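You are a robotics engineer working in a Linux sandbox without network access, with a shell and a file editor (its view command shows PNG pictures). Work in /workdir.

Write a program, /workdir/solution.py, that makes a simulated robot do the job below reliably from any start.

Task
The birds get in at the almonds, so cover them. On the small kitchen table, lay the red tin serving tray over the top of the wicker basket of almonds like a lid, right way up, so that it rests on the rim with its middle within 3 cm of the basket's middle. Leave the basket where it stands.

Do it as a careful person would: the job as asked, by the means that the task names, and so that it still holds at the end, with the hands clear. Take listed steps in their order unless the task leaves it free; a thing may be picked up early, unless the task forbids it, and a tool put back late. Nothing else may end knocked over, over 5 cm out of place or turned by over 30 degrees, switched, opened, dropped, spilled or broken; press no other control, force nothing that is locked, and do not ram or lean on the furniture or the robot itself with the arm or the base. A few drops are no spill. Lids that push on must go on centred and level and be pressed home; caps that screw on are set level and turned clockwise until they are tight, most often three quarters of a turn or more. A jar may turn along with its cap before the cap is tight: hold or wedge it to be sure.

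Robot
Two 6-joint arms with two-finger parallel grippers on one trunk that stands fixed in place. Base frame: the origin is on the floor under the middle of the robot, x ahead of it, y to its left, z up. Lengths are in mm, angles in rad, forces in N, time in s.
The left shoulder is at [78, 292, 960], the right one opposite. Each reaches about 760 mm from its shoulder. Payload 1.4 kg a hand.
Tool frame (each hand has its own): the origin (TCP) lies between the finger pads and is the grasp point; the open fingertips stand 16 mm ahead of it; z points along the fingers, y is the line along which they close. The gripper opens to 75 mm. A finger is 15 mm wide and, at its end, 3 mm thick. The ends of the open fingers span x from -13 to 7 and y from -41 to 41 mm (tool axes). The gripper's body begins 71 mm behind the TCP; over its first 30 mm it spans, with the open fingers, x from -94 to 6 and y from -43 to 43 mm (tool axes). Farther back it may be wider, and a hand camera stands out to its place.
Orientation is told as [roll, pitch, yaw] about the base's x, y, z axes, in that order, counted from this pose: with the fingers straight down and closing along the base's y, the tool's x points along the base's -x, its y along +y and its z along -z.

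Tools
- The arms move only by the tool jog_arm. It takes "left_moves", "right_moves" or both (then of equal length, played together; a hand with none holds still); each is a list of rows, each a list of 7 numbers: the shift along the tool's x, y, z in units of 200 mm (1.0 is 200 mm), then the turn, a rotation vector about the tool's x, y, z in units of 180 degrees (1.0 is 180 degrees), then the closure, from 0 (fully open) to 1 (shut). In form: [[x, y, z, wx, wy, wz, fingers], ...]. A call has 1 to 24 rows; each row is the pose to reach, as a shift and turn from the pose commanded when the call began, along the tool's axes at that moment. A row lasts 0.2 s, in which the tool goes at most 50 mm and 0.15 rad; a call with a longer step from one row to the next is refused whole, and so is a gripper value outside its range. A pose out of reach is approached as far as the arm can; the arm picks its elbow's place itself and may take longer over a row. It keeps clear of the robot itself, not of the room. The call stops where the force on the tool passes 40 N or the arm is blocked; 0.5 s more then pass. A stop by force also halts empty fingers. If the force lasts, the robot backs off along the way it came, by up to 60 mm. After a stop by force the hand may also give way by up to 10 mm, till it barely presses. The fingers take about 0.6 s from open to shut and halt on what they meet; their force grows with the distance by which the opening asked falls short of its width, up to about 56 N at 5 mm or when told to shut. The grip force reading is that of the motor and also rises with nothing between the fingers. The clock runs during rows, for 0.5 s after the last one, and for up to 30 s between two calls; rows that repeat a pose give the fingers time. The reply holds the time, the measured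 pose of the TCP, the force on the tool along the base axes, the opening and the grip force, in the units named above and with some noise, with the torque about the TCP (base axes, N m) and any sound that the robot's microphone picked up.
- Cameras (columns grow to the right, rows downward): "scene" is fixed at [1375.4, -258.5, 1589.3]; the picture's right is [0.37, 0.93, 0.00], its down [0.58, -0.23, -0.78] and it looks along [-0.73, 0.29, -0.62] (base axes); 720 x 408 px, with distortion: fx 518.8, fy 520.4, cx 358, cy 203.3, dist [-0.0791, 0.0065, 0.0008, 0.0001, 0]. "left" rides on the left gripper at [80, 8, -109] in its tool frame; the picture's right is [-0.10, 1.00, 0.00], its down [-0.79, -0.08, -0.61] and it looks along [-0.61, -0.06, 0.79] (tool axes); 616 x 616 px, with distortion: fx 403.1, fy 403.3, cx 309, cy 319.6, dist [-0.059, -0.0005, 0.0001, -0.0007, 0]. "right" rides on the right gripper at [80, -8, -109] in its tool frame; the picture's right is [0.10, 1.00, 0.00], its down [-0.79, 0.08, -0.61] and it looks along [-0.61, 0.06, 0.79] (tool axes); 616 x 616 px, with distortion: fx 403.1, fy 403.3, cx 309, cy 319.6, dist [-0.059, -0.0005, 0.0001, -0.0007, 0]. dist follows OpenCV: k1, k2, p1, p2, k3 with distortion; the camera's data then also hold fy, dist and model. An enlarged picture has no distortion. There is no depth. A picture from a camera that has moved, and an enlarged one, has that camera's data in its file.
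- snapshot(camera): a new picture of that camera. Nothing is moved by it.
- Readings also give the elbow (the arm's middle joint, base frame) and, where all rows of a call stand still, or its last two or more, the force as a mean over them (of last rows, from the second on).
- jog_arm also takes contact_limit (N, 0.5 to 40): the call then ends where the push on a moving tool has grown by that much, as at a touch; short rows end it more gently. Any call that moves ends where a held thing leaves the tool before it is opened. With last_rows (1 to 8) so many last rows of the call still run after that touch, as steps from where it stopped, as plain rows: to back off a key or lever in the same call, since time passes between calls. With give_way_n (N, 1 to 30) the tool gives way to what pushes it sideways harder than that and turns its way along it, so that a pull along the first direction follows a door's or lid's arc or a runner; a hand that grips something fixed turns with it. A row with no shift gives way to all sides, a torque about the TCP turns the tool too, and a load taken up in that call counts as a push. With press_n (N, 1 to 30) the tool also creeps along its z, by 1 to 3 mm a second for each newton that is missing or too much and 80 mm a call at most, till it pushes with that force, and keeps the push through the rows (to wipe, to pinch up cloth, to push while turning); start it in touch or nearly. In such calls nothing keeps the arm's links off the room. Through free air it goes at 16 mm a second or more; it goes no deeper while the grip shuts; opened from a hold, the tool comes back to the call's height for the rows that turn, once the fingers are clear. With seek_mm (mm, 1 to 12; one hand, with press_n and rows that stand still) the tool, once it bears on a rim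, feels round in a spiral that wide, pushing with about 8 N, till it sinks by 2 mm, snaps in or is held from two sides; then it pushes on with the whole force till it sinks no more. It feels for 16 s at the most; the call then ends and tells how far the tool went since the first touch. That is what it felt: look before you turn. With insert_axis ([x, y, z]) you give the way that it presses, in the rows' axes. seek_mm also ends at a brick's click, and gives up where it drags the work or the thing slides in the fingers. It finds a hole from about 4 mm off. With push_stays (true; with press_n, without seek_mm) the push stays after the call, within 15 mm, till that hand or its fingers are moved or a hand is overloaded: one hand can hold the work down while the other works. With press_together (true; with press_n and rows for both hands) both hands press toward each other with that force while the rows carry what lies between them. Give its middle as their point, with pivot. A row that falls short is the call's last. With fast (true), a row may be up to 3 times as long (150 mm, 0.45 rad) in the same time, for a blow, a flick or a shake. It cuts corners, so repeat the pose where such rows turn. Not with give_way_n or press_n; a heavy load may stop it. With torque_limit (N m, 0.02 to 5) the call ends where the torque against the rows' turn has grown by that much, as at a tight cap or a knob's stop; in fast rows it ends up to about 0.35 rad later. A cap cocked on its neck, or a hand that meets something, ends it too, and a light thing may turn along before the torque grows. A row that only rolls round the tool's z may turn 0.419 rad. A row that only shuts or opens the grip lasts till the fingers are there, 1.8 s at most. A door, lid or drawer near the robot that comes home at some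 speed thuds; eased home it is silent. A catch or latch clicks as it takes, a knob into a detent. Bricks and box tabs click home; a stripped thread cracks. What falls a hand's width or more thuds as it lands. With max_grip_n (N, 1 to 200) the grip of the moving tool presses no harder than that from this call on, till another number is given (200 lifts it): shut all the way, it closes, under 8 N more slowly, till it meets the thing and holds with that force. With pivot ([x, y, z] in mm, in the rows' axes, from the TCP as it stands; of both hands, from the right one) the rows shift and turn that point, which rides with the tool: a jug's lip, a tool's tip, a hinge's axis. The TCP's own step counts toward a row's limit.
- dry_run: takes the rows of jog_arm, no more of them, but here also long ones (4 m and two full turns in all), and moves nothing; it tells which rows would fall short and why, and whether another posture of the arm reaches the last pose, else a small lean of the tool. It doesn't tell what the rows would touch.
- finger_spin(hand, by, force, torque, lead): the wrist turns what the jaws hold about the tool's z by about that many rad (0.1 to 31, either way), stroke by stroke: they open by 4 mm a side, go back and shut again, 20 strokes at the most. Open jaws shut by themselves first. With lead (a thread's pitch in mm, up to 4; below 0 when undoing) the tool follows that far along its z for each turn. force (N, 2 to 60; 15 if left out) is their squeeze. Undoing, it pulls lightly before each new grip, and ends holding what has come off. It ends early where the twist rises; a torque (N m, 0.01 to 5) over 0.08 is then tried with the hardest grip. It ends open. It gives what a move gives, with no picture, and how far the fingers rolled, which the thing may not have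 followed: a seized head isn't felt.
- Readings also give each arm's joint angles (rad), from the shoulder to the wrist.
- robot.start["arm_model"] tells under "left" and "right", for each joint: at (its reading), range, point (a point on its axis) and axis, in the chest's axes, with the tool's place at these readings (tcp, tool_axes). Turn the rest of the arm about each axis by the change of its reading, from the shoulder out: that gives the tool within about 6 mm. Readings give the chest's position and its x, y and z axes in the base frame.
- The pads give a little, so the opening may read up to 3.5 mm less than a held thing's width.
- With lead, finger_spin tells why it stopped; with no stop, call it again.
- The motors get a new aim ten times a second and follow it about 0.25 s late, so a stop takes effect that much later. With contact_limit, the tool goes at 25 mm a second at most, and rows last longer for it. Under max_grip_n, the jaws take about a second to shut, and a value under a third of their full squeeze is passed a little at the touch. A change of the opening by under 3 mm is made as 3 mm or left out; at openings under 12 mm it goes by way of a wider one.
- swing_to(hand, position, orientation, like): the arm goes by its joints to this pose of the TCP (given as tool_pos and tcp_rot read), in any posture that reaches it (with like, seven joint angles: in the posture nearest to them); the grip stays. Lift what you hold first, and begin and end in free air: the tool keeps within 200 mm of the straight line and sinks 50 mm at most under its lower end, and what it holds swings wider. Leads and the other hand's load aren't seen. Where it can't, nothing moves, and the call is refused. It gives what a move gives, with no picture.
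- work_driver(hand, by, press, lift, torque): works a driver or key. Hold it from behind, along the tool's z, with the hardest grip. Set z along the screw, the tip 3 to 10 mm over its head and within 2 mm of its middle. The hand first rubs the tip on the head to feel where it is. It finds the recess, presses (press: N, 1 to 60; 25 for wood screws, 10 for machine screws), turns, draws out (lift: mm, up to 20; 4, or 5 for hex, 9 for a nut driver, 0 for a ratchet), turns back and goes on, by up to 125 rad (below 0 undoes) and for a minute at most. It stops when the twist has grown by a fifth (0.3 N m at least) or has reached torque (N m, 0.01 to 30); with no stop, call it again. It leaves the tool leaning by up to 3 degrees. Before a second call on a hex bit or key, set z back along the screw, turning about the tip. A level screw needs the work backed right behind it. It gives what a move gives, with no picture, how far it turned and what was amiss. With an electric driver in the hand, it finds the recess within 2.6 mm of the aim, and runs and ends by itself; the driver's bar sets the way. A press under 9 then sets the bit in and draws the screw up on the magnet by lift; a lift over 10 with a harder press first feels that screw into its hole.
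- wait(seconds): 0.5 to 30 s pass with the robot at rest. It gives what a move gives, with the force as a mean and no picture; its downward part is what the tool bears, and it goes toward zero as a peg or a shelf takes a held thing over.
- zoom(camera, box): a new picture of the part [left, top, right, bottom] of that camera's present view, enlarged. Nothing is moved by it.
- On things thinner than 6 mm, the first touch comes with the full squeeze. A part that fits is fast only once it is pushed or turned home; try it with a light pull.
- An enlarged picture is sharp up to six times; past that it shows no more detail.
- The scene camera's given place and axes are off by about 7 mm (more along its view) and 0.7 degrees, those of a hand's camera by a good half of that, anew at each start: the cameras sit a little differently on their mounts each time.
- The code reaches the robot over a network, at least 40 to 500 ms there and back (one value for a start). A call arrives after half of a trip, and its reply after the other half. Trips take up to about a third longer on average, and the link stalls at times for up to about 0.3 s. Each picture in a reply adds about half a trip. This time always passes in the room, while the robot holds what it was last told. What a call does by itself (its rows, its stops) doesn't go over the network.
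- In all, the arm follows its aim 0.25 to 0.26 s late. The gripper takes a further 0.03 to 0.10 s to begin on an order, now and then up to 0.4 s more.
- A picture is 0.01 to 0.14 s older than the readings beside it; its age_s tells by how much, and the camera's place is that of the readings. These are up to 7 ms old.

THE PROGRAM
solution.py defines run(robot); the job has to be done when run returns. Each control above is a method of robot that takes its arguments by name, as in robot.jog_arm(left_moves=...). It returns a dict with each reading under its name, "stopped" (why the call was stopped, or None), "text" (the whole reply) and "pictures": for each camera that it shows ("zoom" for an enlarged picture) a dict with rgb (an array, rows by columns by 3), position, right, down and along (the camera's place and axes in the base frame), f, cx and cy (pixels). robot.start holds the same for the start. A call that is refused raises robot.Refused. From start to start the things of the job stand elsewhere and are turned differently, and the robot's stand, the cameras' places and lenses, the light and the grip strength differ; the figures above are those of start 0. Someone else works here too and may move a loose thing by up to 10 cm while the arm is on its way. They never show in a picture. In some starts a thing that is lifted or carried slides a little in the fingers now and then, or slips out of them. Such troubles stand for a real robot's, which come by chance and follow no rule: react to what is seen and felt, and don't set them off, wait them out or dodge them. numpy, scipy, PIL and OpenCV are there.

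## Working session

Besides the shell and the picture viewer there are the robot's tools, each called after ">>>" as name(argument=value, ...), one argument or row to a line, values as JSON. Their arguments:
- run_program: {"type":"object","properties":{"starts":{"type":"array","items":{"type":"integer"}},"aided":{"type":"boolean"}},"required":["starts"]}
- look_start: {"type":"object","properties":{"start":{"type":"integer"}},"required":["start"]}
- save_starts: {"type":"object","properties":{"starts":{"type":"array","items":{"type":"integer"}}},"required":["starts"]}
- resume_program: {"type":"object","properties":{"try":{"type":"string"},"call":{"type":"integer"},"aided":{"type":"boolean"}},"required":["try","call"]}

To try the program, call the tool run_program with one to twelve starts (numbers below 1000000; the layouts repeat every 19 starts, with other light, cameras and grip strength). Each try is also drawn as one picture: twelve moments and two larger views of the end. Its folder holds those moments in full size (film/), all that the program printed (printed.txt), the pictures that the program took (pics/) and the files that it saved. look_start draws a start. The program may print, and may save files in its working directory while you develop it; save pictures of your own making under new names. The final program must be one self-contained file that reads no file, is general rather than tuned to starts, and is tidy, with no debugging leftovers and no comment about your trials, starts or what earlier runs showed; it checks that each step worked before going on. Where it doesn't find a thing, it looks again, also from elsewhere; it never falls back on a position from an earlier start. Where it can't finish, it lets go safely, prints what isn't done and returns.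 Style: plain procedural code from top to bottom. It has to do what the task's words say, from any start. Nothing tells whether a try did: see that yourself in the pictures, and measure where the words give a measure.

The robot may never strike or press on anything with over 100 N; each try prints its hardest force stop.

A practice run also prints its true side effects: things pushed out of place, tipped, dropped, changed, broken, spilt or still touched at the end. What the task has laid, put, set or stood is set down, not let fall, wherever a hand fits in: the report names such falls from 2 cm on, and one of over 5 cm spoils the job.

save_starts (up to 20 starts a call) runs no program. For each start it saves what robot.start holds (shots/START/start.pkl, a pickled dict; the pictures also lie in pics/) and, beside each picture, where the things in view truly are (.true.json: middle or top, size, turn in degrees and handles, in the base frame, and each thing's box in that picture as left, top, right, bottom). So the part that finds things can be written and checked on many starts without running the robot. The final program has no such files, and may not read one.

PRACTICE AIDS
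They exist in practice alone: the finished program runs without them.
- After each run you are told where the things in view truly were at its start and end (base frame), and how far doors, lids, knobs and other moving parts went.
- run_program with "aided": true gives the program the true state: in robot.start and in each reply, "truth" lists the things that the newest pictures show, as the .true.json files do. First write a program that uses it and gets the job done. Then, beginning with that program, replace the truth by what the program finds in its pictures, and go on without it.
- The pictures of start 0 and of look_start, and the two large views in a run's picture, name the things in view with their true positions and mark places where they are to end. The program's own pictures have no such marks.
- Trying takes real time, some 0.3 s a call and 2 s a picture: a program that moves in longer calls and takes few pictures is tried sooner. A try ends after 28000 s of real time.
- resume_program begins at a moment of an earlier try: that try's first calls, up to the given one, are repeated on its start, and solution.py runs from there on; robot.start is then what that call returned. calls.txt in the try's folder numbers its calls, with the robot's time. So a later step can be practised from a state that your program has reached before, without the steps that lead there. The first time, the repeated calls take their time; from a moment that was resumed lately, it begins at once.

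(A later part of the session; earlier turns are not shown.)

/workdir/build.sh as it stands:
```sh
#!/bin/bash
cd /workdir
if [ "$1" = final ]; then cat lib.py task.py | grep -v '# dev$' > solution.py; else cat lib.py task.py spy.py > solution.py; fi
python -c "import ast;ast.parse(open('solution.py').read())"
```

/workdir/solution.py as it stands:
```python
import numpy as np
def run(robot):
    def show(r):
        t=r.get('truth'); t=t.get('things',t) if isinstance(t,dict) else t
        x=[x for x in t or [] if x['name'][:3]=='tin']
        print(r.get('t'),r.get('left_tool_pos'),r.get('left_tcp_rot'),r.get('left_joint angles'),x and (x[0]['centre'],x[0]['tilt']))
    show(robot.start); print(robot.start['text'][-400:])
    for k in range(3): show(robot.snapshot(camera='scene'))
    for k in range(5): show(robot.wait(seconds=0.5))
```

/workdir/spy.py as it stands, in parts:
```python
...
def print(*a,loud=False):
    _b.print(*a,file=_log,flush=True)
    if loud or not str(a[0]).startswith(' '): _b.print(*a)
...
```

```bash
cd /workdir && ./build.sh && cat > t13.py <<'EOF'
import re,sys,glob,numpy as np
for f in sys.argv[1:]:
    L=open(f+'/log.txt').read().split('\n'); q=None; out=[]; tr=[]
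    for l in L:
        m=re.match(r'\s+#(\d+) t(\d+) (\w) (\d+) .* o ([\d.]+) .* q \[\s*(-?\d+)\s+(-?\d+)',l)
        if m: q0=q; q=int(m[6]); n=int(m[4]); o=float(m[5]); tr=[]
        m=re.match(r'\s+TRUE tin \[([\d.-]+), ([\d.-]+), ([\d.]+)\]',l)
        if m: tr.append(float(m[3]))
        m=re.match(r'\s+in hand \[(\S+) (\S+) (\S+)',l)
        if m and 1<o<9: out.append('%d>%d:%.0f%s'%(q0,q,float(m[3]),'(%+d)'%(tr[-1]-tr[0]) if len(tr)>1 else ''))
    print(f[5:],' '.join(out))
EOF
python t13.py runs/009* runs/010_start{1,4,12} runs/011* runs/012*
```

```text
009_start0 21>14:7 14>29:15 29>48:16 48>54:17 54>86:15 86>108:16 108>112:17 112>129:14(+0) 129>134:16 134>138:16 138>140:16 140>140:16 140>140:15 140>140:16
009_start16 32>43:14 43>50:18 50>56:18 56>88:18 88>106:18 106>120:16 120>123:17 123>123:16
009_start5 44>40:14 40>48:13 48>62:13 62>92:13 92>111:12 111>127:11 127>140:11 140>143:11 143>143:10 143>143:10(+0) 143>143:10
010_start1 107>105:7 105>103:8 103>113:8 113>120:8 120>124:7 124>125:11 125>126:11 126>127:11
010_start4 45>38:7 38>39:7 39>54:8 54>56:8 56>55:10 55>46:10 46>35:10 35>38:10
010_start12 49>42:9 42>43:9 43>44:9 44>80:9 80>103:11 103>120:12 120>127:13 127>129:12 129>130:12(+0)
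011_start16 47>35:8(-1) 35>75:8 75>75:8 75>95:9 95>113:10 113>125:9 125>128:10 128>129:9 129>129:10 129>129:9
011_start2 59>50:9 50>60:8 60>61:10(+0) 61>55:11 55>40:14 40>26:15 26>31:15 31>30:14
011_start6 43>29:11 29>77:12(+1) 77>78:8 78>98:7 98>116:5 116>124:6 124>127:5 127>127:5 127>126:5
011_start7 46>40:16 40>48:16 50>34:16 34>74:16 74>74:16(+0) 74>97:16 97>115:14 115>129:13 129>131:12 131>132:13 132>132:13
012_start10 48>39:11 39>76:13 76>77:13 77>99:13 99>117:13 117>129:13 129>131:14 131>131:14 131>131:14
012_start13 52>44:6 44>58:7 58>61:8 61>59:9 59>51:12 51>40:12(+0) 40>44:12 44>44:12
012_start14 56>47:12(+0) 47>81:11 64>74:8 74>100:8 100>117:8 117>119:10 119>119:9
012_start15 42>27:11 27>74:10 74>74:9 74>97:7 97>116:8 116>130:8 130>132:7 132>132:6 132>132:6
012_start17 49>41:12 41>44:13 44>52:11 52>84:10 84>105:9 105>123:7 123>135:7 135>140:7 140>141:6 141>140:6
012_start18 52>45:11 45>78:10 78>99:9 99>114:6 114>122:4 122>124:4 124>124:1 124>124:-0
012_start8 50>42:7 42>79:6 79>102:8 102>120:9 120>131:9 131>133:10 133>133:10 133>133:10
012_start9 51>59:7 59>83:5 39>18:-6(-8) 18>73:22(+6) 73>58:7 58>83:7 83>105:9 105>122:11 122>125:10 125>127:10 127>127:10 127>127:10
```

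```bash
cd /workdir; ls; cat build.sh; wc -l lib.py task.py spy.py; cat lib.py
```

```text
base.py
build.sh
col.py
core.py
e1.py
e2.py
exp.py
fing.pkl
h.png
kin.py
lg.sh
lib.py
log.txt
m.png
m0.png
m12.png
m18.png
m6.png
mont.py
ov.py
pics
runs
shots
solution.py
spy.py
start0
summ.py
t1.py
t10.py
t11.py
t12.py
t13.py
t2.py
t3.py
t4.py
t5.py
t6.py
t7.py
t8.py
t9.py
task.py
vis.py
#!/bin/bash
cd /workdir
if [ "$1" = final ]; then cat lib.py task.py | grep -v '# dev$' > solution.py; else cat lib.py task.py spy.py > solution.py; fi
python -c "import ast;ast.parse(open('solution.py').read())"
  429 lib.py
  295 task.py
   39 spy.py
  763 total
"""Lay the red serving tray over the basket of almonds like a lid.

Poses are 4x4 matrices in the base frame, lengths in mm, angles in degrees.
The tray's own frame lies in the middle of its underside, with x across it, away
from the robot, and y along it.
"""
from itertools import product
from types import SimpleNamespace

import cv2
import numpy as np
from scipy.ndimage import gaussian_filter1d, map_coordinates
from scipy.spatial.transform import Rotation

HANDS = ("left", "right")
TABLE_Z = 760.0
RIM_Z = TABLE_Z + 30.0
TRAY_SIZE = (109.0, 159.0, 28.0)        # half width, half length, corner radius
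BASKET_SIZE = (87.5, 67.5, 28.0)
CARRY_Z = RIM_Z + 18.0
WALL_X = -107.5                         # middle of the tray's near wall
WALL_HEIGHT = 21.5
TIP = 16.0                              # fingertips ahead of the TCP
ATTEMPTS = 8
OPEN = 75.0
AJAR = 30.0
ELBOW = 2
TRAY_WEIGHT = 2.0                       # N
JOINT_SOFTNESS = np.array([2, 2, 2, 12, 12, 12]) * 1e-5     # rad per N mm
ROW_UNITS = np.repeat([200.0, np.pi], 3)
PARKED_AT = {"left": (250.0, 420.0, 1020.0), "right": (220.0, -160.0, 1000.0)}
FINGERS_DOWN = np.diag([-1.0, 1.0, -1.0])
CAMERA_AT = {"left": (80.0, 8.0, -109.0), "right": (80.0, -8.0, -109.0)}
FINGER_OUTLINE = np.array([[5.9, 45.3, -12.0], [6.1, 40.5, 15.1], [6.1, 37.5, 15.1],
                           [-4.9, 37.5, 15.1], [-18.0, 37.5, 0.0]])


# ---------------------------------------------------------------- geometry

def turn(axis, degrees):
    return Rotation.from_euler(axis, degrees, degrees=True).as_matrix()


def frame(rotation=np.eye(3), position=(0, 0, 0)):
    pose = np.eye(4)
    pose[:3, :3], pose[:3, 3] = rotation, position
    return pose


def shift(x=0.0, y=0.0, z=0.0):
    return frame(position=(x, y, z))


def apply(pose, points):
    return np.asarray(points, float) @ pose[:3, :3].T + pose[:3, 3]


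def rotation_vector(rotation):
    return Rotation.from_matrix(rotation).as_rotvec()


def yaw_of(pose):
    return np.degrees(np.arctan2(pose[1, 0], pose[0, 0]))


def tilt_of(pose):
    return np.degrees(np.arccos(min(1.0, pose[2, 2])))


def levelled(pose, z):
    return frame(turn("z", yaw_of(pose)), (pose[0, 3], pose[1, 3], z))


def difference(a, b):
    """The shift and the rotation vector (rad) that lead from pose b to pose a."""
    return np.r_[a[:3, 3] - b[:3, 3], rotation_vector(a[:3, :3] @ b[:3, :3].T)]


def displaced(pose, by):
    return frame(Rotation.from_rotvec(by[3:]).as_matrix() @ pose[:3, :3], pose[:3, 3] + by[:3])


def distance(a, b):
    return np.linalg.norm(a[:3, 3] - b[:3, 3])


def rounded_box(size, profile):
    """Stations round a rounded box: their points (one per inset and height) and tangents."""
    half_x, half_y, radius = size
    points, normals = [], []
    for quarter in range(4):
        a, b = (half_y, half_x) if quarter % 2 else (half_x, half_y)
        along = np.arange(radius - b + 2.5, b - radius, 5.0)
        angle = (np.arange(8) + 0.5) / 8 * np.pi / 2
        arc = np.c_[np.cos(angle), np.sin(angle), np.zeros(8)]
        side = np.c_[np.full(len(along), a), along, np.zeros(len(along))]
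        spin = turn("z", 90 * quarter).T
        points.append(np.r_[side, [a - radius, b - radius, 0] + radius * arc] @ spin)
        normals.append(np.r_[np.tile([1.0, 0, 0], (len(along), 1)), arc] @ spin)
    points, normals = np.vstack(points), np.vstack(normals)
    rings = np.stack([points - inset * normals + [0, 0, z] for inset, z in profile], 1)
    return rings, np.cross([0, 0, 1.0], normals)


TRAY = rounded_box(TRAY_SIZE, [(0, WALL_HEIGHT), (2, 2)])
BASKET = rounded_box(BASKET_SIZE, [(2, 28), (0, 24), (1.5, 3)])


# ---------------------------------------------------------------- pictures

def camera_pose(picture):
    axes = np.c_[picture["right"], picture["down"], picture["along"]]
    return frame(Rotation.from_matrix(axes).as_matrix(), picture["position"])


def make_view(picture, pose, gains):
    """A picture with its colour cast removed and the camera's best known pose."""
    return SimpleNamespace(rgb=(picture["rgb"] * gains).astype(np.float32), pose=pose,
                           f=picture["f"], fy=picture.get("fy", picture["f"]),
                           cx=picture["cx"], cy=picture["cy"],
                           dist=picture.get("dist", np.zeros(5)))


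def colour_gains(picture):
    """Gains that make the room's pale surfaces a neutral, slightly green grey."""
    rgb = picture["rgb"].reshape(-1, 3)[::7].astype(float)
    light = rgb.sum(1)
    pale = rgb[(light > np.percentile(light, 60)) & (rgb.max(1) < 250)
               & (np.ptp(rgb, axis=1) < 0.35 * rgb.max(1))]
    if len(pale) < 200:
        return np.ones(3)
    grey = np.median(pale / pale.mean(1, keepdims=True), 0)
    return np.clip(np.array([0.99, 1.03, 0.98]) / grey, 0.85, 1.15)


def project(view, points):
    """Pixels of these points, and whether they are in the picture."""
    local = (points - view.pose[:3, 3]) @ view.pose[:3, :3]
    depth = np.maximum(local[..., 2], 1.0)
    x, y = local[..., 0] / depth, local[..., 1] / depth
    r2 = np.minimum(x * x + y * y, 2.0)
    k1, k2, p1, p2, k3 = view.dist
    radial = 1 + r2 * (k1 + r2 * (k2 + r2 * k3))
    u = view.cx + view.f * (x * radial + 2 * p1 * x * y + p2 * (r2 + 2 * x * x))
    v = view.cy + view.fy * (y * radial + 2 * p2 * x * y + p1 * (r2 + 2 * y * y))
    rows, columns = view.rgb.shape[:2]
    inside = (depth > 30) & (r2 < 2) & (u > 2) & (u < columns - 3) & (v > 2) & (v < rows - 3)
    return np.stack([u, v], -1), inside


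def sample(image, pixels):
    return cv2.remap(image, pixels.astype(np.float32), None, cv2.INTER_LINEAR)


def redness(view):
    r, g, b = cv2.split(cv2.GaussianBlur(view.rgb, (0, 0), 0.8))
    return (r - g - np.abs(g - b)) / (r + g + b + 500)


def wickerness(view):
    r, g, b = cv2.split(cv2.GaussianBlur(view.rgb, (0, 0), 0.8))
    straw = np.minimum(np.minimum(g - b, 4 * (r - g)), 3 * (g - b) - 1.5 * (r - g))
    return np.clip(straw / (r + g + b + 20), 0, 0.14)


def search(view, colour, size, height, band, count):
    """Likeliest poses of a level rounded box of this colour, found in a view from above."""
    cell = 6.0
    xs, ys = np.arange(50, 1100, cell), np.arange(-850, 750, cell)
    pixels, inside = project(view, np.stack(np.broadcast_arrays(xs[None], ys[:, None], height), -1))
    above = sample(cv2.GaussianBlur(colour, (0, 0), 1.0), pixels) * inside
    half_x, half_y, radius = size
    reach = int((np.hypot(half_x, half_y) + 22) / cell)
    grid = np.arange(-reach, reach + 1) * cell
    yaws, scores = np.arange(-90, 90, 4.0), []
    for yaw in np.radians(yaws):
        a = np.abs(grid[None] * np.cos(yaw) + grid[:, None] * np.sin(yaw)) - half_x + radius
        b = np.abs(grid[:, None] * np.cos(yaw) - grid[None] * np.sin(yaw)) - half_y + radius
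        outside = np.hypot(np.maximum(a, 0), np.maximum(b, 0)) + np.minimum(np.maximum(a, b), 0) - radius
        inner, outer = (outside < 0) & (outside > -band), (outside > 3) & (outside < 22)
        kernel = (inner / inner.sum() - outer / outer.sum()).astype(np.float32)
        scores.append(cv2.filter2D(above, -1, kernel, borderType=cv2.BORDER_CONSTANT))
    scores = np.array(scores)
    best, poses = scores.max(0), []
    for _ in range(count):
        i, j = np.unravel_index(np.argmax(best), best.shape)
        poses.append(frame(turn("z", yaws[np.argmax(scores[:, i, j])]), (xs[j], ys[i], height)))
        best[np.hypot(xs[None] - xs[j], ys[:, None] - ys[i]) < 70] = -1
    return poses


def find_edges(view, colour, shape, pose, reach):
    """Where the colour ends, within reach (mm) of each point of the shape's silhouette."""
    rings, tangents = shape
    pixels, inside = project(view, apply(pose, rings))
    tangent = project(view, apply(pose, rings[:, 0] + tangents))[0] - pixels[:, 0]
    tangent /= np.linalg.norm(tangent, axis=1, keepdims=True) + 1e-9
    normal = np.c_[-tangent[:, 1], tangent[:, 0]]
    each = np.arange(len(rings))
    ring = np.argmax(np.einsum("ijk,ik->ij", pixels, normal), 1)
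    points, pixels, inside = rings[each, ring], pixels[each, ring], inside[each, ring]
    scale = view.f / np.maximum((apply(pose, points) - view.pose[:3, 3]) @ view.pose[:3, 2], 30)
    steps = np.arange(-66, 67)
    lines = (pixels[:, None] + steps[:, None] * normal[:, None]
             + np.array([-2, 0, 2])[:, None, None, None] * tangent[:, None])
    profile = map_coordinates(colour, [lines[..., 1], lines[..., 0]], order=1, mode="nearest")
    drop = -gaussian_filter1d(profile, 1.3, axis=2, order=1)
    drop = (drop.mean(0) + drop.min(0)) / 2
    near = np.abs(steps) <= np.clip(reach * scale, 2.5, 60)[:, None] + 1
    peak = np.argmax(np.where(near, drop, -1), 1)
    before, at, after = drop[each, peak - 1], drop[each, peak], drop[each, peak + 1]
    bend = np.minimum(before - 2 * at + after, -1e-9)
    offset = steps[peak] + np.clip(0.5 * (before - after) / bend, -0.5, 0.5)
    good = inside & (at > 0.04 * np.percentile(colour[::4, ::4], 99.5)) & (at >= before) & (at >= after)
    return (points[good], (pixels + offset[:, None] * normal)[good], normal[good],
            scale[good], ring[good])


def fit_outline(view, colour, shape, guess, doubt, reaches):
    """Refine a pose on the silhouette; doubt is the guess's error (3 x mm, 3 x degrees).

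    Gives the pose and the share of the whole outline that bears it out.
    """
    def moved(change):
        return displaced(guess, np.r_[change[:3], np.radians(change[3:])])

    def misses(change):
        return np.sum((project(view, apply(moved(change), points))[0] - pixels) * normal, 1) / scale

    prior, change = np.array(doubt, float) ** -2, np.zeros(6)
    for reach in reaches:
        points, pixels, normal, scale, ring = find_edges(view, colour, shape, moved(change), reach)
        if len(points) < 15:
            return guess, 0.0
        noise = 2 * np.hypot(0.5 / scale, np.where(ring == 0, 0.5, 1.2))
        slack = max(reach / 5, 0.8)
        for _ in range(5):
            miss = misses(change)
            slope = np.stack([(misses(change + step) - miss) / 0.01 for step in 0.01 * np.eye(6)], 1)
            weight = (1 + (miss / slack) ** 2) ** -1.5 / noise ** 2
            change -= np.linalg.solve(slope.T @ (slope * weight[:, None]) + np.diag(prior),
                                      slope.T @ (weight * miss) + prior * change)
    agree = np.abs(misses(change)) < np.maximum(1.5 * slack + 0.3, 1 / scale)
    return moved(change), agree.sum() / len(shape[0])


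def facing_away(pose):
    """The same tray or basket, with its x axis pointing away from the robot."""
    return pose if pose[:2, 0] @ pose[:2, 3] > 0 else pose @ frame(turn("z", 180))


def find_tray(view, expected=None):
    """The tray's pose and how much of its outline was seen, wherever it lies."""
    colour = redness(view)
    guesses = [] if expected is None else [expected]
    for height in (TABLE_Z, RIM_Z):
        found = search(view, np.clip(colour, 0, 0.08), TRAY_SIZE, height + 15, 15, 1)[0]
        guesses.append(levelled(found, height))
    fits = [fit_outline(view, colour, TRAY, guess, (30, 30, 25, 6, 6, 6), (35, 25, 15, 8, 5, 3, 2))
            for guess in guesses]
    pose, seen = max(fits, key=lambda fit: fit[1])
    return facing_away(pose), seen


def count_almonds(view, basket):
    grid = np.arange(-120, 121, 2.0)
    pixels, inside = project(view, apply(basket, np.stack(np.broadcast_arrays(grid[None], grid[:, None], 18.0), -1)))
    r, g, b = cv2.split(sample(view.rgb, pixels))
    orange = np.maximum(np.minimum(r - b, 3 * (r - g)), 0) * inside
    fine, wide = cv2.GaussianBlur(orange, (0, 0), 3), cv2.GaussianBlur(orange, (0, 0), 8)
    blob = (fine - wide) / (wide + 10)
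    peaks = (blob > 0.15) & (blob == cv2.dilate(blob, np.ones((9, 9))))
    return int((peaks & (np.abs(grid[None]) < 65) & (np.abs(grid[:, None]) < 48)).sum())


def find_basket(view):
    """The pose of the wicker outline that has almonds in it and how much of it was seen."""
    colour, best, best_seen = wickerness(view), None, 0.0
    for found in search(view, colour, (85, 70, 28), TABLE_Z + 18, 50, 3):
        for quarter in (0, 90):
            guess = levelled(found, TABLE_Z) @ frame(turn("z", quarter))
            pose, seen = fit_outline(view, colour, BASKET, guess, (15, 15, 0.1, 0.01, 0.01, 8), (25, 25, 18, 12))
            if seen > best_seen and count_almonds(view, pose) >= 5:
                best, best_seen = facing_away(pose), seen
    return best, best_seen


def locate_camera_on_hand(pictures, mount):
    """Correct a hand camera's mount so that the open fingers lie where its pictures show them."""
    starts, steps = FINGER_OUTLINE[:-1], np.diff(FINGER_OUTLINE, axis=0)
    counts = (16, 5, 10, 10)
    points = np.vstack([a + (np.arange(n)[:, None] + 0.5) / n * d for a, d, n in zip(starts, steps, counts)])
    tangents = np.repeat(steps, counts, axis=0)
    points, tangents = np.r_[points, points * [1, -1, 1]], np.r_[tangents, tangents * [1, -1, 1]]
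    view = make_view(pictures[0], mount, 1.0)
    tangent = project(view, points + 0.01 * tangents)[0] - project(view, points)[0]
    tangent /= np.linalg.norm(tangent, axis=1, keepdims=True)
    logs = [cv2.GaussianBlur(np.log(p["rgb"].astype(np.float32) + 12), (0, 0), 1.2) for p in pictures]
    slopes = [(cv2.Sobel(log, -1, 1, 0), cv2.Sobel(log, -1, 0, 1)) for log in logs]
    offset = np.zeros(3)
    for span, step in (((13, 13, 18), (1, 1, 2)), ((1.5, 1.5, 3), (0.25, 0.25, 0.5))):
        grid = np.meshgrid(*[np.arange(-s, s + 0.01, d) for s, d in zip(span, step)])
        offsets = offset + np.stack(grid, -1).reshape(-1, 3) @ mount[:3, :3].T
        pixels = project(view, points[None] - offsets[:, None])[0]
        score = sum(np.sqrt(np.abs(sample(dx, pixels) * tangent[:, 1:] - sample(dy, pixels) * tangent[:, :1])
                            .mean(-1)).mean(1) for dx, dy in slopes)
        offset = offsets[np.argmax(score)]
    return shift(*offset) @ mount


# ---------------------------------------------------------------- arms

def read_pose(readings, hand):
    rotation = Rotation.from_euler("xyz", readings[hand + "_tcp_rot"]).as_matrix()
    return frame(rotation @ FINGERS_DOWN, readings[hand + "_tool_pos"])


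def hand_pose(job, hand):
    """Where the hand truly is: its reading, corrected by what the cameras last showed."""
    return displaced(read_pose(job.readings, hand), job.arms[hand].error)


def linkage(arm, joints):
    """The hand's read pose at these joint angles, and how it shifts and turns with each."""
    spins = Rotation.from_rotvec(arm.axes * (joints - arm.at)[:, None]).as_matrix()
    link, axes, points = arm.chest, [], []
    for axis, point, spin in zip(arm.axes, arm.points, spins):
        axes.append(link[:3, :3] @ axis)
        points.append(apply(link, point))
        link = link @ frame(spin, point - spin @ point)
    tool = link @ arm.tool
    return tool, np.c_[np.cross(axes, tool[:3, 3] - np.array(points)), axes].T


def solve_joints(arm, pose):
    """Joint angles that give this read pose, or None."""
    home, wanted = linkage(arm, arm.at)[0][:3, 3] - arm.shoulder, pose[:3, 3] - arm.shoulder
    joints, weights = arm.at.copy(), np.repeat([1.0, 200.0], 3)
    joints[0] += arm.axes[0, 2] * (np.arctan2(wanted[1], wanted[0]) - np.arctan2(home[1], home[0]))
    for _ in range(20):
        tool, slope = linkage(arm, joints)
        miss, slope = weights * difference(pose, tool), weights[:, None] * slope
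        if np.linalg.norm(miss) < 0.5:
            return joints
        step = np.linalg.solve(slope.T @ slope + 20 * np.eye(6), slope.T @ miss)
        joints += step / max(1.0, np.abs(step).max() / 0.5)
        joints[ELBOW] = max(joints[ELBOW], 0.3)
    return None


def reaches(arm, pose, elbow):
    """Whether the arm gets to this true pose with its elbow bent so far (rad) and no joint at its end."""
    joints = solve_joints(arm, displaced(pose, -arm.error))
    spare = (elbow - 0.3) / 4
    return (joints is not None and joints[ELBOW] > elbow
            and bool(np.all((joints > arm.limits[:, 0] + spare) & (joints < arm.limits[:, 1] - spare))))


def trailing(job, hand):
    """How far the soft arm now trails its command."""
    most = np.array([25, 25, 42, 0.13, 0.13, 0.05])
    return np.clip(difference(job.arms[hand].command, read_pose(job.readings, hand)), -most, most)


def sag_under_tray(job, hand):
    """How far the arm will trail its command when it has lifted the tray."""
    arm = job.arms[hand]
    tool, slope = linkage(arm, np.array(job.readings[hand + "_joint angles"])[arm.used])
    force = np.array([0, 0, TRAY_WEIGHT])
    torques = slope.T @ np.r_[force, np.cross(job.tray[:3, 3] - tool[:3, 3], force)]
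    return slope @ (JOINT_SOFTNESS * torques) + [0, 0, 7, 0, 0, 0]


def jog(job, hand, rows):
    """Play these rows, keeping track of the commanded pose. Tells whether they ran to their end."""
    arm = job.arms[hand]
    job.readings = job.robot.jog_arm(**{hand + "_moves": [[*row, arm.closure] for row in rows]})
    if job.readings["stopped"]:
        arm.command = read_pose(job.readings, hand)
        return False
    arm.command = arm.command @ displaced(np.eye(4), rows[-1] * ROW_UNITS)
    return True


def move(job, hand, pose, stride=30.0, lead=np.zeros(6)):
    """Ease straight to a true pose, stride mm a row, with the command leading it by lead."""
    arm = job.arms[hand]
    inward = (arm.shoulder - pose[:3, 3]) * [1, 1, 0]
    for short in range(0, 25, 4):
        aim = shift(*(short * inward / np.linalg.norm(inward))) @ displaced(pose, lead)
        if reaches(arm, aim, 0.35):
            break
    else:
        print('  OUT OF REACH')  # dev
        return False
    if short: print('  short', short)  # dev
    step = difference(np.linalg.inv(arm.command) @ displaced(aim, -arm.error), np.eye(4))
    length = max(np.linalg.norm(step[:3]), 330 * np.linalg.norm(step[3:]), 1.0)
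    count = int(min(length / stride + 3, 23))
    shares = np.sin(np.arange(1, count + 1) / count * np.pi / 2) ** 2 * min(1.0, 30 * count / length)
    return jog(job, hand, [share * step / ROW_UNITS for share in (*shares, shares[-1])])


def set_fingers(job, hand, opening):
    job.arms[hand].closure = 1 - opening / OPEN
    jog(job, hand, np.zeros((3, 6)))


def begin(robot):
    start, arms = robot.start, {}
    chest = frame(np.array(start["chest axes"]).T, start["chest position"])
    for hand in HANDS:
        model, picture = start["arm_model"][hand], start["pictures"][hand]
        used = [i for i, axis in enumerate(model["axis"]) if np.any(axis)]
        mount = np.linalg.inv(read_pose(start, hand)) @ camera_pose(picture)
        mount[:3, 3] = CAMERA_AT[hand]
        arms[hand] = SimpleNamespace(
            used=used, at=np.array(model["at"])[used], limits=np.array(model["range"])[used],
            axes=np.array(model["axis"])[used], points=np.array(model["point"])[used],
            tool=frame(np.array(model["tool_axes"]).T, model["tcp"]),
            chest=chest, shoulder=apply(chest, model["point"][0]),
            command=read_pose(start, hand), closure=0.0, error=np.zeros(6),
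            mount=mount, finger_pictures=[picture], gains=colour_gains(picture))
    scene = start["pictures"]["scene"]
    return SimpleNamespace(robot=robot, readings=start, arms=arms,
                           scene_pose=camera_pose(scene), scene_gains=colour_gains(scene), scene_box=None,
                           hand=None, tray=None, heading=None, basket=None, basket_seen=0.0)
```

```bash
cd /workdir; cat task.py; cat spy.py; cat lg.sh
```

```text
# ---------------------------------------------------------------- looking

def scene_view(job):
    if job.scene_box is None:
        picture = job.robot.snapshot(camera="scene")["pictures"]["scene"]
    else:
        picture = job.robot.zoom(camera="scene", box=job.scene_box)["pictures"]["zoom"]
    return make_view(picture, job.scene_pose, job.scene_gains)


def hand_view(job, hand):
    arm = job.arms[hand]
    picture = job.robot.snapshot(camera=hand)["pictures"][hand]
    if arm.closure == 0 and len(arm.finger_pictures) < 3:
        arm.finger_pictures.append(picture)
        arm.mount = locate_camera_on_hand(arm.finger_pictures, arm.mount)
    return make_view(picture, hand_pose(job, hand) @ arm.mount, arm.gains)


def note_basket(job, view):
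    """Take the basket's pose from this view if it shows it better, or shows it elsewhere."""
    basket, seen = find_basket(view)
    if seen > 0.5 and (seen > job.basket_seen or distance(basket, job.basket) > 20):
        job.basket, job.basket_seen = basket, seen
    if basket is not None: print('  basket', desc(basket), round(seen, 2), job.basket is basket)  # dev


def note_tray(job, view, expected):
    """Take the tray's pose from this view. Tells whether it was found."""
    seen = 0.0
    if expected is not None:
        tray, seen = fit_outline(view, redness(view), TRAY, expected, (10, 10, 10, 4, 4, 3), (30, 20, 12, 8, 5, 3, 2))
    if seen < 0.6:
        tray, seen = find_tray(view, expected)
    print('  tray', desc(tray), round(seen, 2))  # dev
    if seen > 0.4:
        job.tray = tray
    return seen > 0.4


def first_look(job):
    """Find both things, zoom in on them and level the scene camera by the tray on the table."""
    view = scene_view(job)
    note_basket(job, view)
    if not note_tray(job, view, job.tray) or job.basket is None:
        return False
    corners = list(product((-200, 200), (-220, 220), (0, 70)))
    pixels = project(view, np.vstack([apply(levelled(thing, TABLE_Z), corners) for thing in (job.tray, job.basket)]))[0]
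    pixels = np.clip(pixels, 0, view.rgb.shape[1::-1])
    job.scene_box = [int(edge) for edge in (*pixels.min(0), *pixels.max(0))]
    view = scene_view(job)
    tray = fit_outline(view, redness(view), TRAY, levelled(job.tray, TABLE_Z), (15, 15, 6, 1, 1, 3),
                       (20, 12, 8, 5, 3, 2))[0]
    job.tray, job.heading = levelled(tray, TABLE_Z), yaw_of(tray)
    job.scene_pose = view.pose = job.tray @ np.linalg.inv(tray) @ job.scene_pose
    print('  calibrated', desc(tray), job.scene_box)  # dev
    job.basket_seen = 0.0
    note_basket(job, view)
    return True


def look(job):
    if job.scene_box is None:
        return first_look(job)
    view = scene_view(job)
    note_basket(job, view)
    found = note_tray(job, view, job.tray)
    for height in (TABLE_Z, RIM_Z):
        if abs(job.tray[2, 3] - height) < 8 and tilt_of(job.tray) < 3.5:
            job.tray = levelled(job.tray, height)
    return found


def survey(job):
    if look(job):
        return True
    for hand in HANDS:
        park(job, hand)
    return look(job)


def sight_tray(job, hand, close):
    """Learn where the hand truly is from where its camera sees the tray. Tells whether it saw it."""
    view = hand_view(job, hand)
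    if close:
        doubt, spans = (5, 5, 2, 0.7, 0.7, 1.5), (15, 12, 8, 5, 3, 2)
    else:
        doubt, spans = (30, 30, 25, 6, 6, 6), (45, 35, 25, 15, 8, 5, 3, 2)
    apparent, seen = fit_outline(view, redness(view), TRAY, job.tray, doubt, spans)
    print('  sight', desc(apparent), round(seen, 2))  # dev
    if seen < (0.15 if close else 0.3):
        return False
    believed = hand_pose(job, hand)
    correction = difference(job.tray @ np.linalg.inv(apparent) @ believed, believed)
    if close:
        correction[:3] -= (correction[:3] @ job.tray[:3, 1]) * job.tray[:3, 1]
    job.arms[hand].error = difference(displaced(believed, correction), read_pose(job.readings, hand))
    print('  err', job.arms[hand].error * [1, 1, 1, 57.3, 57.3, 57.3])  # dev
    return True


# ---------------------------------------------------------------- planning

def grip_on_wall(along, lean_along, lean_out=0.0):
    """The hand's pose, in the tray's frame, with the near wall between its fingers."""
    rotation = turn("y", -lean_out) @ turn("x", -lean_along) @ turn("z", -90) @ FINGERS_DOWN
    height = max(5.0, 2 + AJAR / 2 * np.sin(np.radians(lean_out))) + 5.5 * abs(np.sin(np.radians(lean_along)))
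    return frame(rotation, (WALL_X, along, height)) @ shift(z=-TIP)


def tipped(pose, degrees):
    """This pose of the tray with its far side raised."""
    return pose @ shift(x=WALL_X) @ frame(turn("y", -degrees)) @ shift(x=-WALL_X)


def on_basket(job):
    return frame(turn("z", job.heading), (*job.basket[:2, 3], RIM_Z))


def beside_basket(job):
    """The place on the table, next to the basket and nearer to the robot, that a far tray is drawn to."""
    side = np.sign(apply(np.linalg.inv(on_basket(job)), job.tray[:3, 3])[1])
    return levelled(on_basket(job) @ shift(-55, side * (TRAY_SIZE[1] + BASKET_SIZE[1] + 25)), TABLE_Z)


def choose_grip(job, tray, lift):
    """The most central and upright grip to lift the tray onto the basket, or to draw it in, or None."""
    if lift:
        poses = [levelled(tray, CARRY_Z), levelled(on_basket(job), CARRY_Z)]
        options = product(HANDS, range(0, 101, 10), (0, 14, 27), (0,))
    else:
        poses = [beside_basket(job)]
        options = product(HANDS, range(0, 121, 20), (0, 27), (0, 8, 16, 24))
    ranked = sorted(options, key=lambda o: 20 * (o[0] != job.hand) + o[1] + 0.2 * o[2] + 10 * o[3])
    for hand, along, lean_along, lean_out in ranked:
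        arm = job.arms[hand]
        side = np.sign(apply(np.linalg.inv(tray), arm.shoulder)[1])
        along, lean_along = side * along, side * lean_along
        if (reaches(arm, tray @ grip_on_wall(along, lean_along, lean_out), 0.6)
                and all(reaches(arm, pose @ grip_on_wall(along, lean_along), 0.55) for pose in poses)):
            return SimpleNamespace(hand=hand, lift=lift, along=along, lean_along=lean_along, lean_out=lean_out)
    return None


def make_plan(job):
    """Lift the tray from where it lies, unless drawing it in first gives a much more central grip."""
    plan = choose_grip(job, job.tray, lift=True)
    needed = np.inf if plan is None else abs(plan.along)
    if needed > 50 and job.tray[2, 3] == TABLE_Z and distance(job.tray, beside_basket(job)) > 30:
        later = choose_grip(job, beside_basket(job), lift=True)
        if later and abs(later.along) < needed - 25:
            plan = choose_grip(job, job.tray, lift=False) or plan
    print('  plan', plan and vars(plan))  # dev
    return plan


def viewpoint(job, plan):
    """A reachable pose above the grip from which the hand's camera looks across the tray."""
    side = np.sign(plan.lean_along)
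    for extra in np.arange(0, 1.51, 0.1):
        grip = grip_on_wall(0, plan.lean_along * (0.4 + 0.6 * extra), plan.lean_out * (1 + extra) + 8 * extra)
        above = shift(WALL_X + 20 - 40 * extra, plan.along + 60 + 50 * side * extra, 120) @ frame(turn("z", 25))
        pose = levelled(job.tray, job.tray[2, 3]) @ above @ shift(x=-WALL_X) @ grip
        if reaches(job.arms[plan.hand], pose, 0.55):
            break
    print('  view extra', round(extra, 1))  # dev
    return pose


# ---------------------------------------------------------------- handling

def holding(job, hand):
    return job.arms[hand].closure == 1 and 1.0 < job.readings[hand + "_opening"] < 9.0


def park(job, hand):
    parked = frame(FINGERS_DOWN, PARKED_AT[hand])
    if distance(hand_pose(job, hand), parked) > 30:
        job.arms[hand].closure = 0.0
        move(job, hand, parked)


def tray_has_moved(job):
    before = job.tray
    return not look(job) or distance(before, job.tray) > 8


def hover(job, plan):
    """Bring the hand above the tray and find out where it truly is."""
    job.arms[plan.hand].closure = 0.0
    return (move(job, plan.hand, viewpoint(job, plan)) and not tray_has_moved(job)
            and sight_tray(job, plan.hand, close=False))


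def take_hold(job, plan):
    """Pinch the tray's near wall. Tells whether it is held as planned."""
    hand = plan.hand
    grip = job.tray @ grip_on_wall(plan.along, plan.lean_along, plan.lean_out)
    job.arms[hand].closure = 1 - AJAR / OPEN
    if not move(job, hand, grip @ shift(z=-45), 15) or tray_has_moved(job):
        return False
    sight_tray(job, hand, close=True)
    for back in (24, 0, 0):
        if not move(job, hand, grip @ shift(z=-back), 6, trailing(job, hand)):
            return False
        short = -apply(np.linalg.inv(grip), hand_pose(job, hand)[:3, 3])[2]
        print('  tip', apply(np.linalg.inv(job.tray) @ hand_pose(job, hand), [0, 0, TIP]))  # dev
        if short < 3:
            break
    if short > 8:
        return False
    set_fingers(job, hand, 0)
    expected = tipped(job.tray, plan.lean_out)
    return holding(job, hand) and note_tray(job, scene_view(job), expected) and distance(job.tray, expected) < 25


def steer(job, hand, pose, lead):
    """Move the held tray to this pose and see where it got to. Tells whether all went well."""
    held = np.linalg.inv(hand_pose(job, hand)) @ job.tray
    print('  steer', desc(pose))  # dev
    moved = move(job, hand, pose @ np.linalg.inv(held), 8, lead)
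    job.tray = hand_pose(job, hand) @ held
    view = scene_view(job)
    seen = note_tray(job, view, job.tray)
    b, bs = find_basket(view); print('  (basket', b is not None and desc(b), bs)  # dev
    print('  in hand', desc(np.linalg.inv(job.tray) @ hand_pose(job, hand) @ shift(z=TIP) @ frame(FINGERS_DOWN @ turn('z', 90))))  # dev
    return moved and seen and holding(job, hand)


def draw_in(job, hand):
    """Slide the held tray along the table, first toward the robot and then up to the basket."""
    goal = beside_basket(job)
    y = apply(np.linalg.inv(goal), job.tray[:3, 3])[1]
    for pose in (goal @ shift(y=y), goal):
        if not steer(job, hand, pose, np.zeros(6)):
            break


def carry(job, hand):
    """Lift the tray over the rim's height and bring it above the basket's middle."""
    goal, lead = on_basket(job), sag_under_tray(job, hand)
    print('  sag', lead[:3] @ goal[:3, :3], np.degrees(lead[3:]) @ goal[:3, :3])  # dev
    aim = apply(np.linalg.inv(goal), job.tray[:3, 3])[:2]
    for _ in range(16):
        if not steer(job, hand, goal @ shift(*aim, CARRY_Z - RIM_Z), lead):
            return False
        here, lead = apply(np.linalg.inv(goal), job.tray[:3, 3])[:2], trailing(job, hand)
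        if np.linalg.norm(here) < 8:
            return True
        if apply(job.tray, TRAY[0][:, 1])[:, 2].min() > RIM_Z + 6:
            way = -here * ([1, 0] if here[0] > 20 else 1)
            aim = here + way * min(1.0, 70 / np.linalg.norm(way))
    return False


def set_down(job, hand, goal):
    """Lower the held tray, then let its weight pass from the arm to what is under it."""
    for _ in range(2):
        if not steer(job, hand, goal, trailing(job, hand)) or job.tray[2, 3] < goal[2, 3] + 5:
            break
    if holding(job, hand):
        steer(job, hand, levelled(job.tray, goal[2, 3]), np.zeros(6))


def let_go(job, hand):
    """Open the fingers and draw them out upward."""
    if job.arms[hand].closure == 1:
        set_fingers(job, hand, 45)
    if hand_pose(job, hand)[2, 3] < RIM_Z + 70:
        move(job, hand, hand_pose(job, hand) @ shift(z=-70), 10)


def covers_basket(job, within):
    return job.tray[2, 3] == RIM_Z and np.linalg.norm(job.tray[:2, 3] - job.basket[:2, 3]) < within


def run(robot):
    job = begin(robot)
    job.robot = Spy(robot, job)  # dev
    for _ in range(ATTEMPTS):
        if not survey(job) or covers_basket(job, 15):
            break
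        plan = make_plan(job)
        if plan is None:
            break
        hand = job.hand = plan.hand
        park(job, "left" if hand == "right" else "right")
        plan = make_plan(job) if hover(job, plan) else None
        if plan and plan.hand == hand and take_hold(job, plan):
            if not plan.lift:
                draw_in(job, hand)
            elif carry(job, hand):
                set_down(job, hand, on_basket(job))
        let_go(job, hand)
    print('covered', covers_basket(job, 25), np.linalg.norm(job.tray[:2, 3] - job.basket[:2, 3]))


# ======== dev only
import io as _io, builtins as _b
_log=open('log.txt','w')
def print(*a,loud=False):
    _b.print(*a,file=_log,flush=True)
    if loud or not str(a[0]).startswith(' '): _b.print(*a)
np.set_printoptions(precision=1,suppress=True,linewidth=220)
def desc(T):
    L=levelled(T,0)[:3,:3].T@T[:3,:3]; e=Rotation.from_matrix(L).as_euler('xyz',degrees=True)
    return '[%.0f %.0f %.1f | r%.1f p%.1f y%.1f]'%(*T[:3,3],e[0],e[1],yaw_of(T))
class Spy:
    def __init__(s,r,job): s.job=job; s.data=[]; s.aim={h:read_pose(r.start,h) for h in HANDS}; s.r=r; s.start=r.start; s.Refused=r.Refused; s.n=0; s.tr=None; s.truth(r.start)
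    def truth(s,r):
        t=r.get('truth')
        if not t: return
        if isinstance(t,dict): t=t.get('things',t)
        for x in t:
            k=x['name'][:3]
            if k in('tin','alm','yel'):
                v=(x['centre'],x['yaw'],x['tilt'],x['foot_top_z'])
                if s.__dict__.get(k)!=v: print('      TRUE',k,*v); s.__dict__[k]=v
    def __getattr__(s,name):
        f=getattr(s.r,name)
        def g(**kw):
            r=f(**kw); s.n+=1
            if name=='jog_arm':
                for h in HANDS:
                    if h+'_moves' in kw:
                        ex=[l[:110] for l in r['text'].split('\n') if not l.startswith(('t:','left_','right_','chest')) and 'joints allow' not in l]
                        print('   #%d t%.0f'%(s.n,r['t']),h[0],len(kw[h+'_moves']),np.round(r[h+'_tool_pos']).astype(int),np.degrees(r[h+'_tcp_rot']),'F',np.round(r[h+'_contact_force']).astype(int),'o',r[h+'_opening'],r[h+'_grasp_force'],'q',(np.array(r[h+'_joint angles'])[[3,4,6]]*57.3).astype(int),ex or '')
                        row=np.array(kw[h+'_moves'][-1]); M=read_pose(r,h); s.aim[h]=M if r['stopped'] else s.aim[h]@frame(Rotation.from_rotvec(row[3:6]*np.pi).as_matrix(),row[:3]*200)
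                        s.data.append((h,np.delete(r[h+'_joint angles'],2),s.aim[h].copy(),M,None if s.job.tray is None else s.job.tray.copy(),r[h+'_opening'],len(kw[h+'_moves'])))
                        import pickle; pickle.dump((s.data,{k:{a:b for a,b in vars(v).items() if a!='finger_pictures'} for k,v in s.job.arms.items()}),open('data.pkl','wb'))
                        if s.job.heading is not None:
                            e=difference(s.aim[h],M); R=turn('z',s.job.heading); print('        off',e[:3]@R,np.degrees(e[3:])@R)
            s.truth(r); return r
        return g
#!/bin/bash
# usage: lg.sh rundir [pattern]
grep -E "${2:-plan|TRUE|sag|short|OUT|\[.[a-z]}" runs/$1/log.txt | grep -v yel | sed 's/  */ /g; s/\.0\b//g; s/np\.float64//g' | cut -c1-${3:-120}
```

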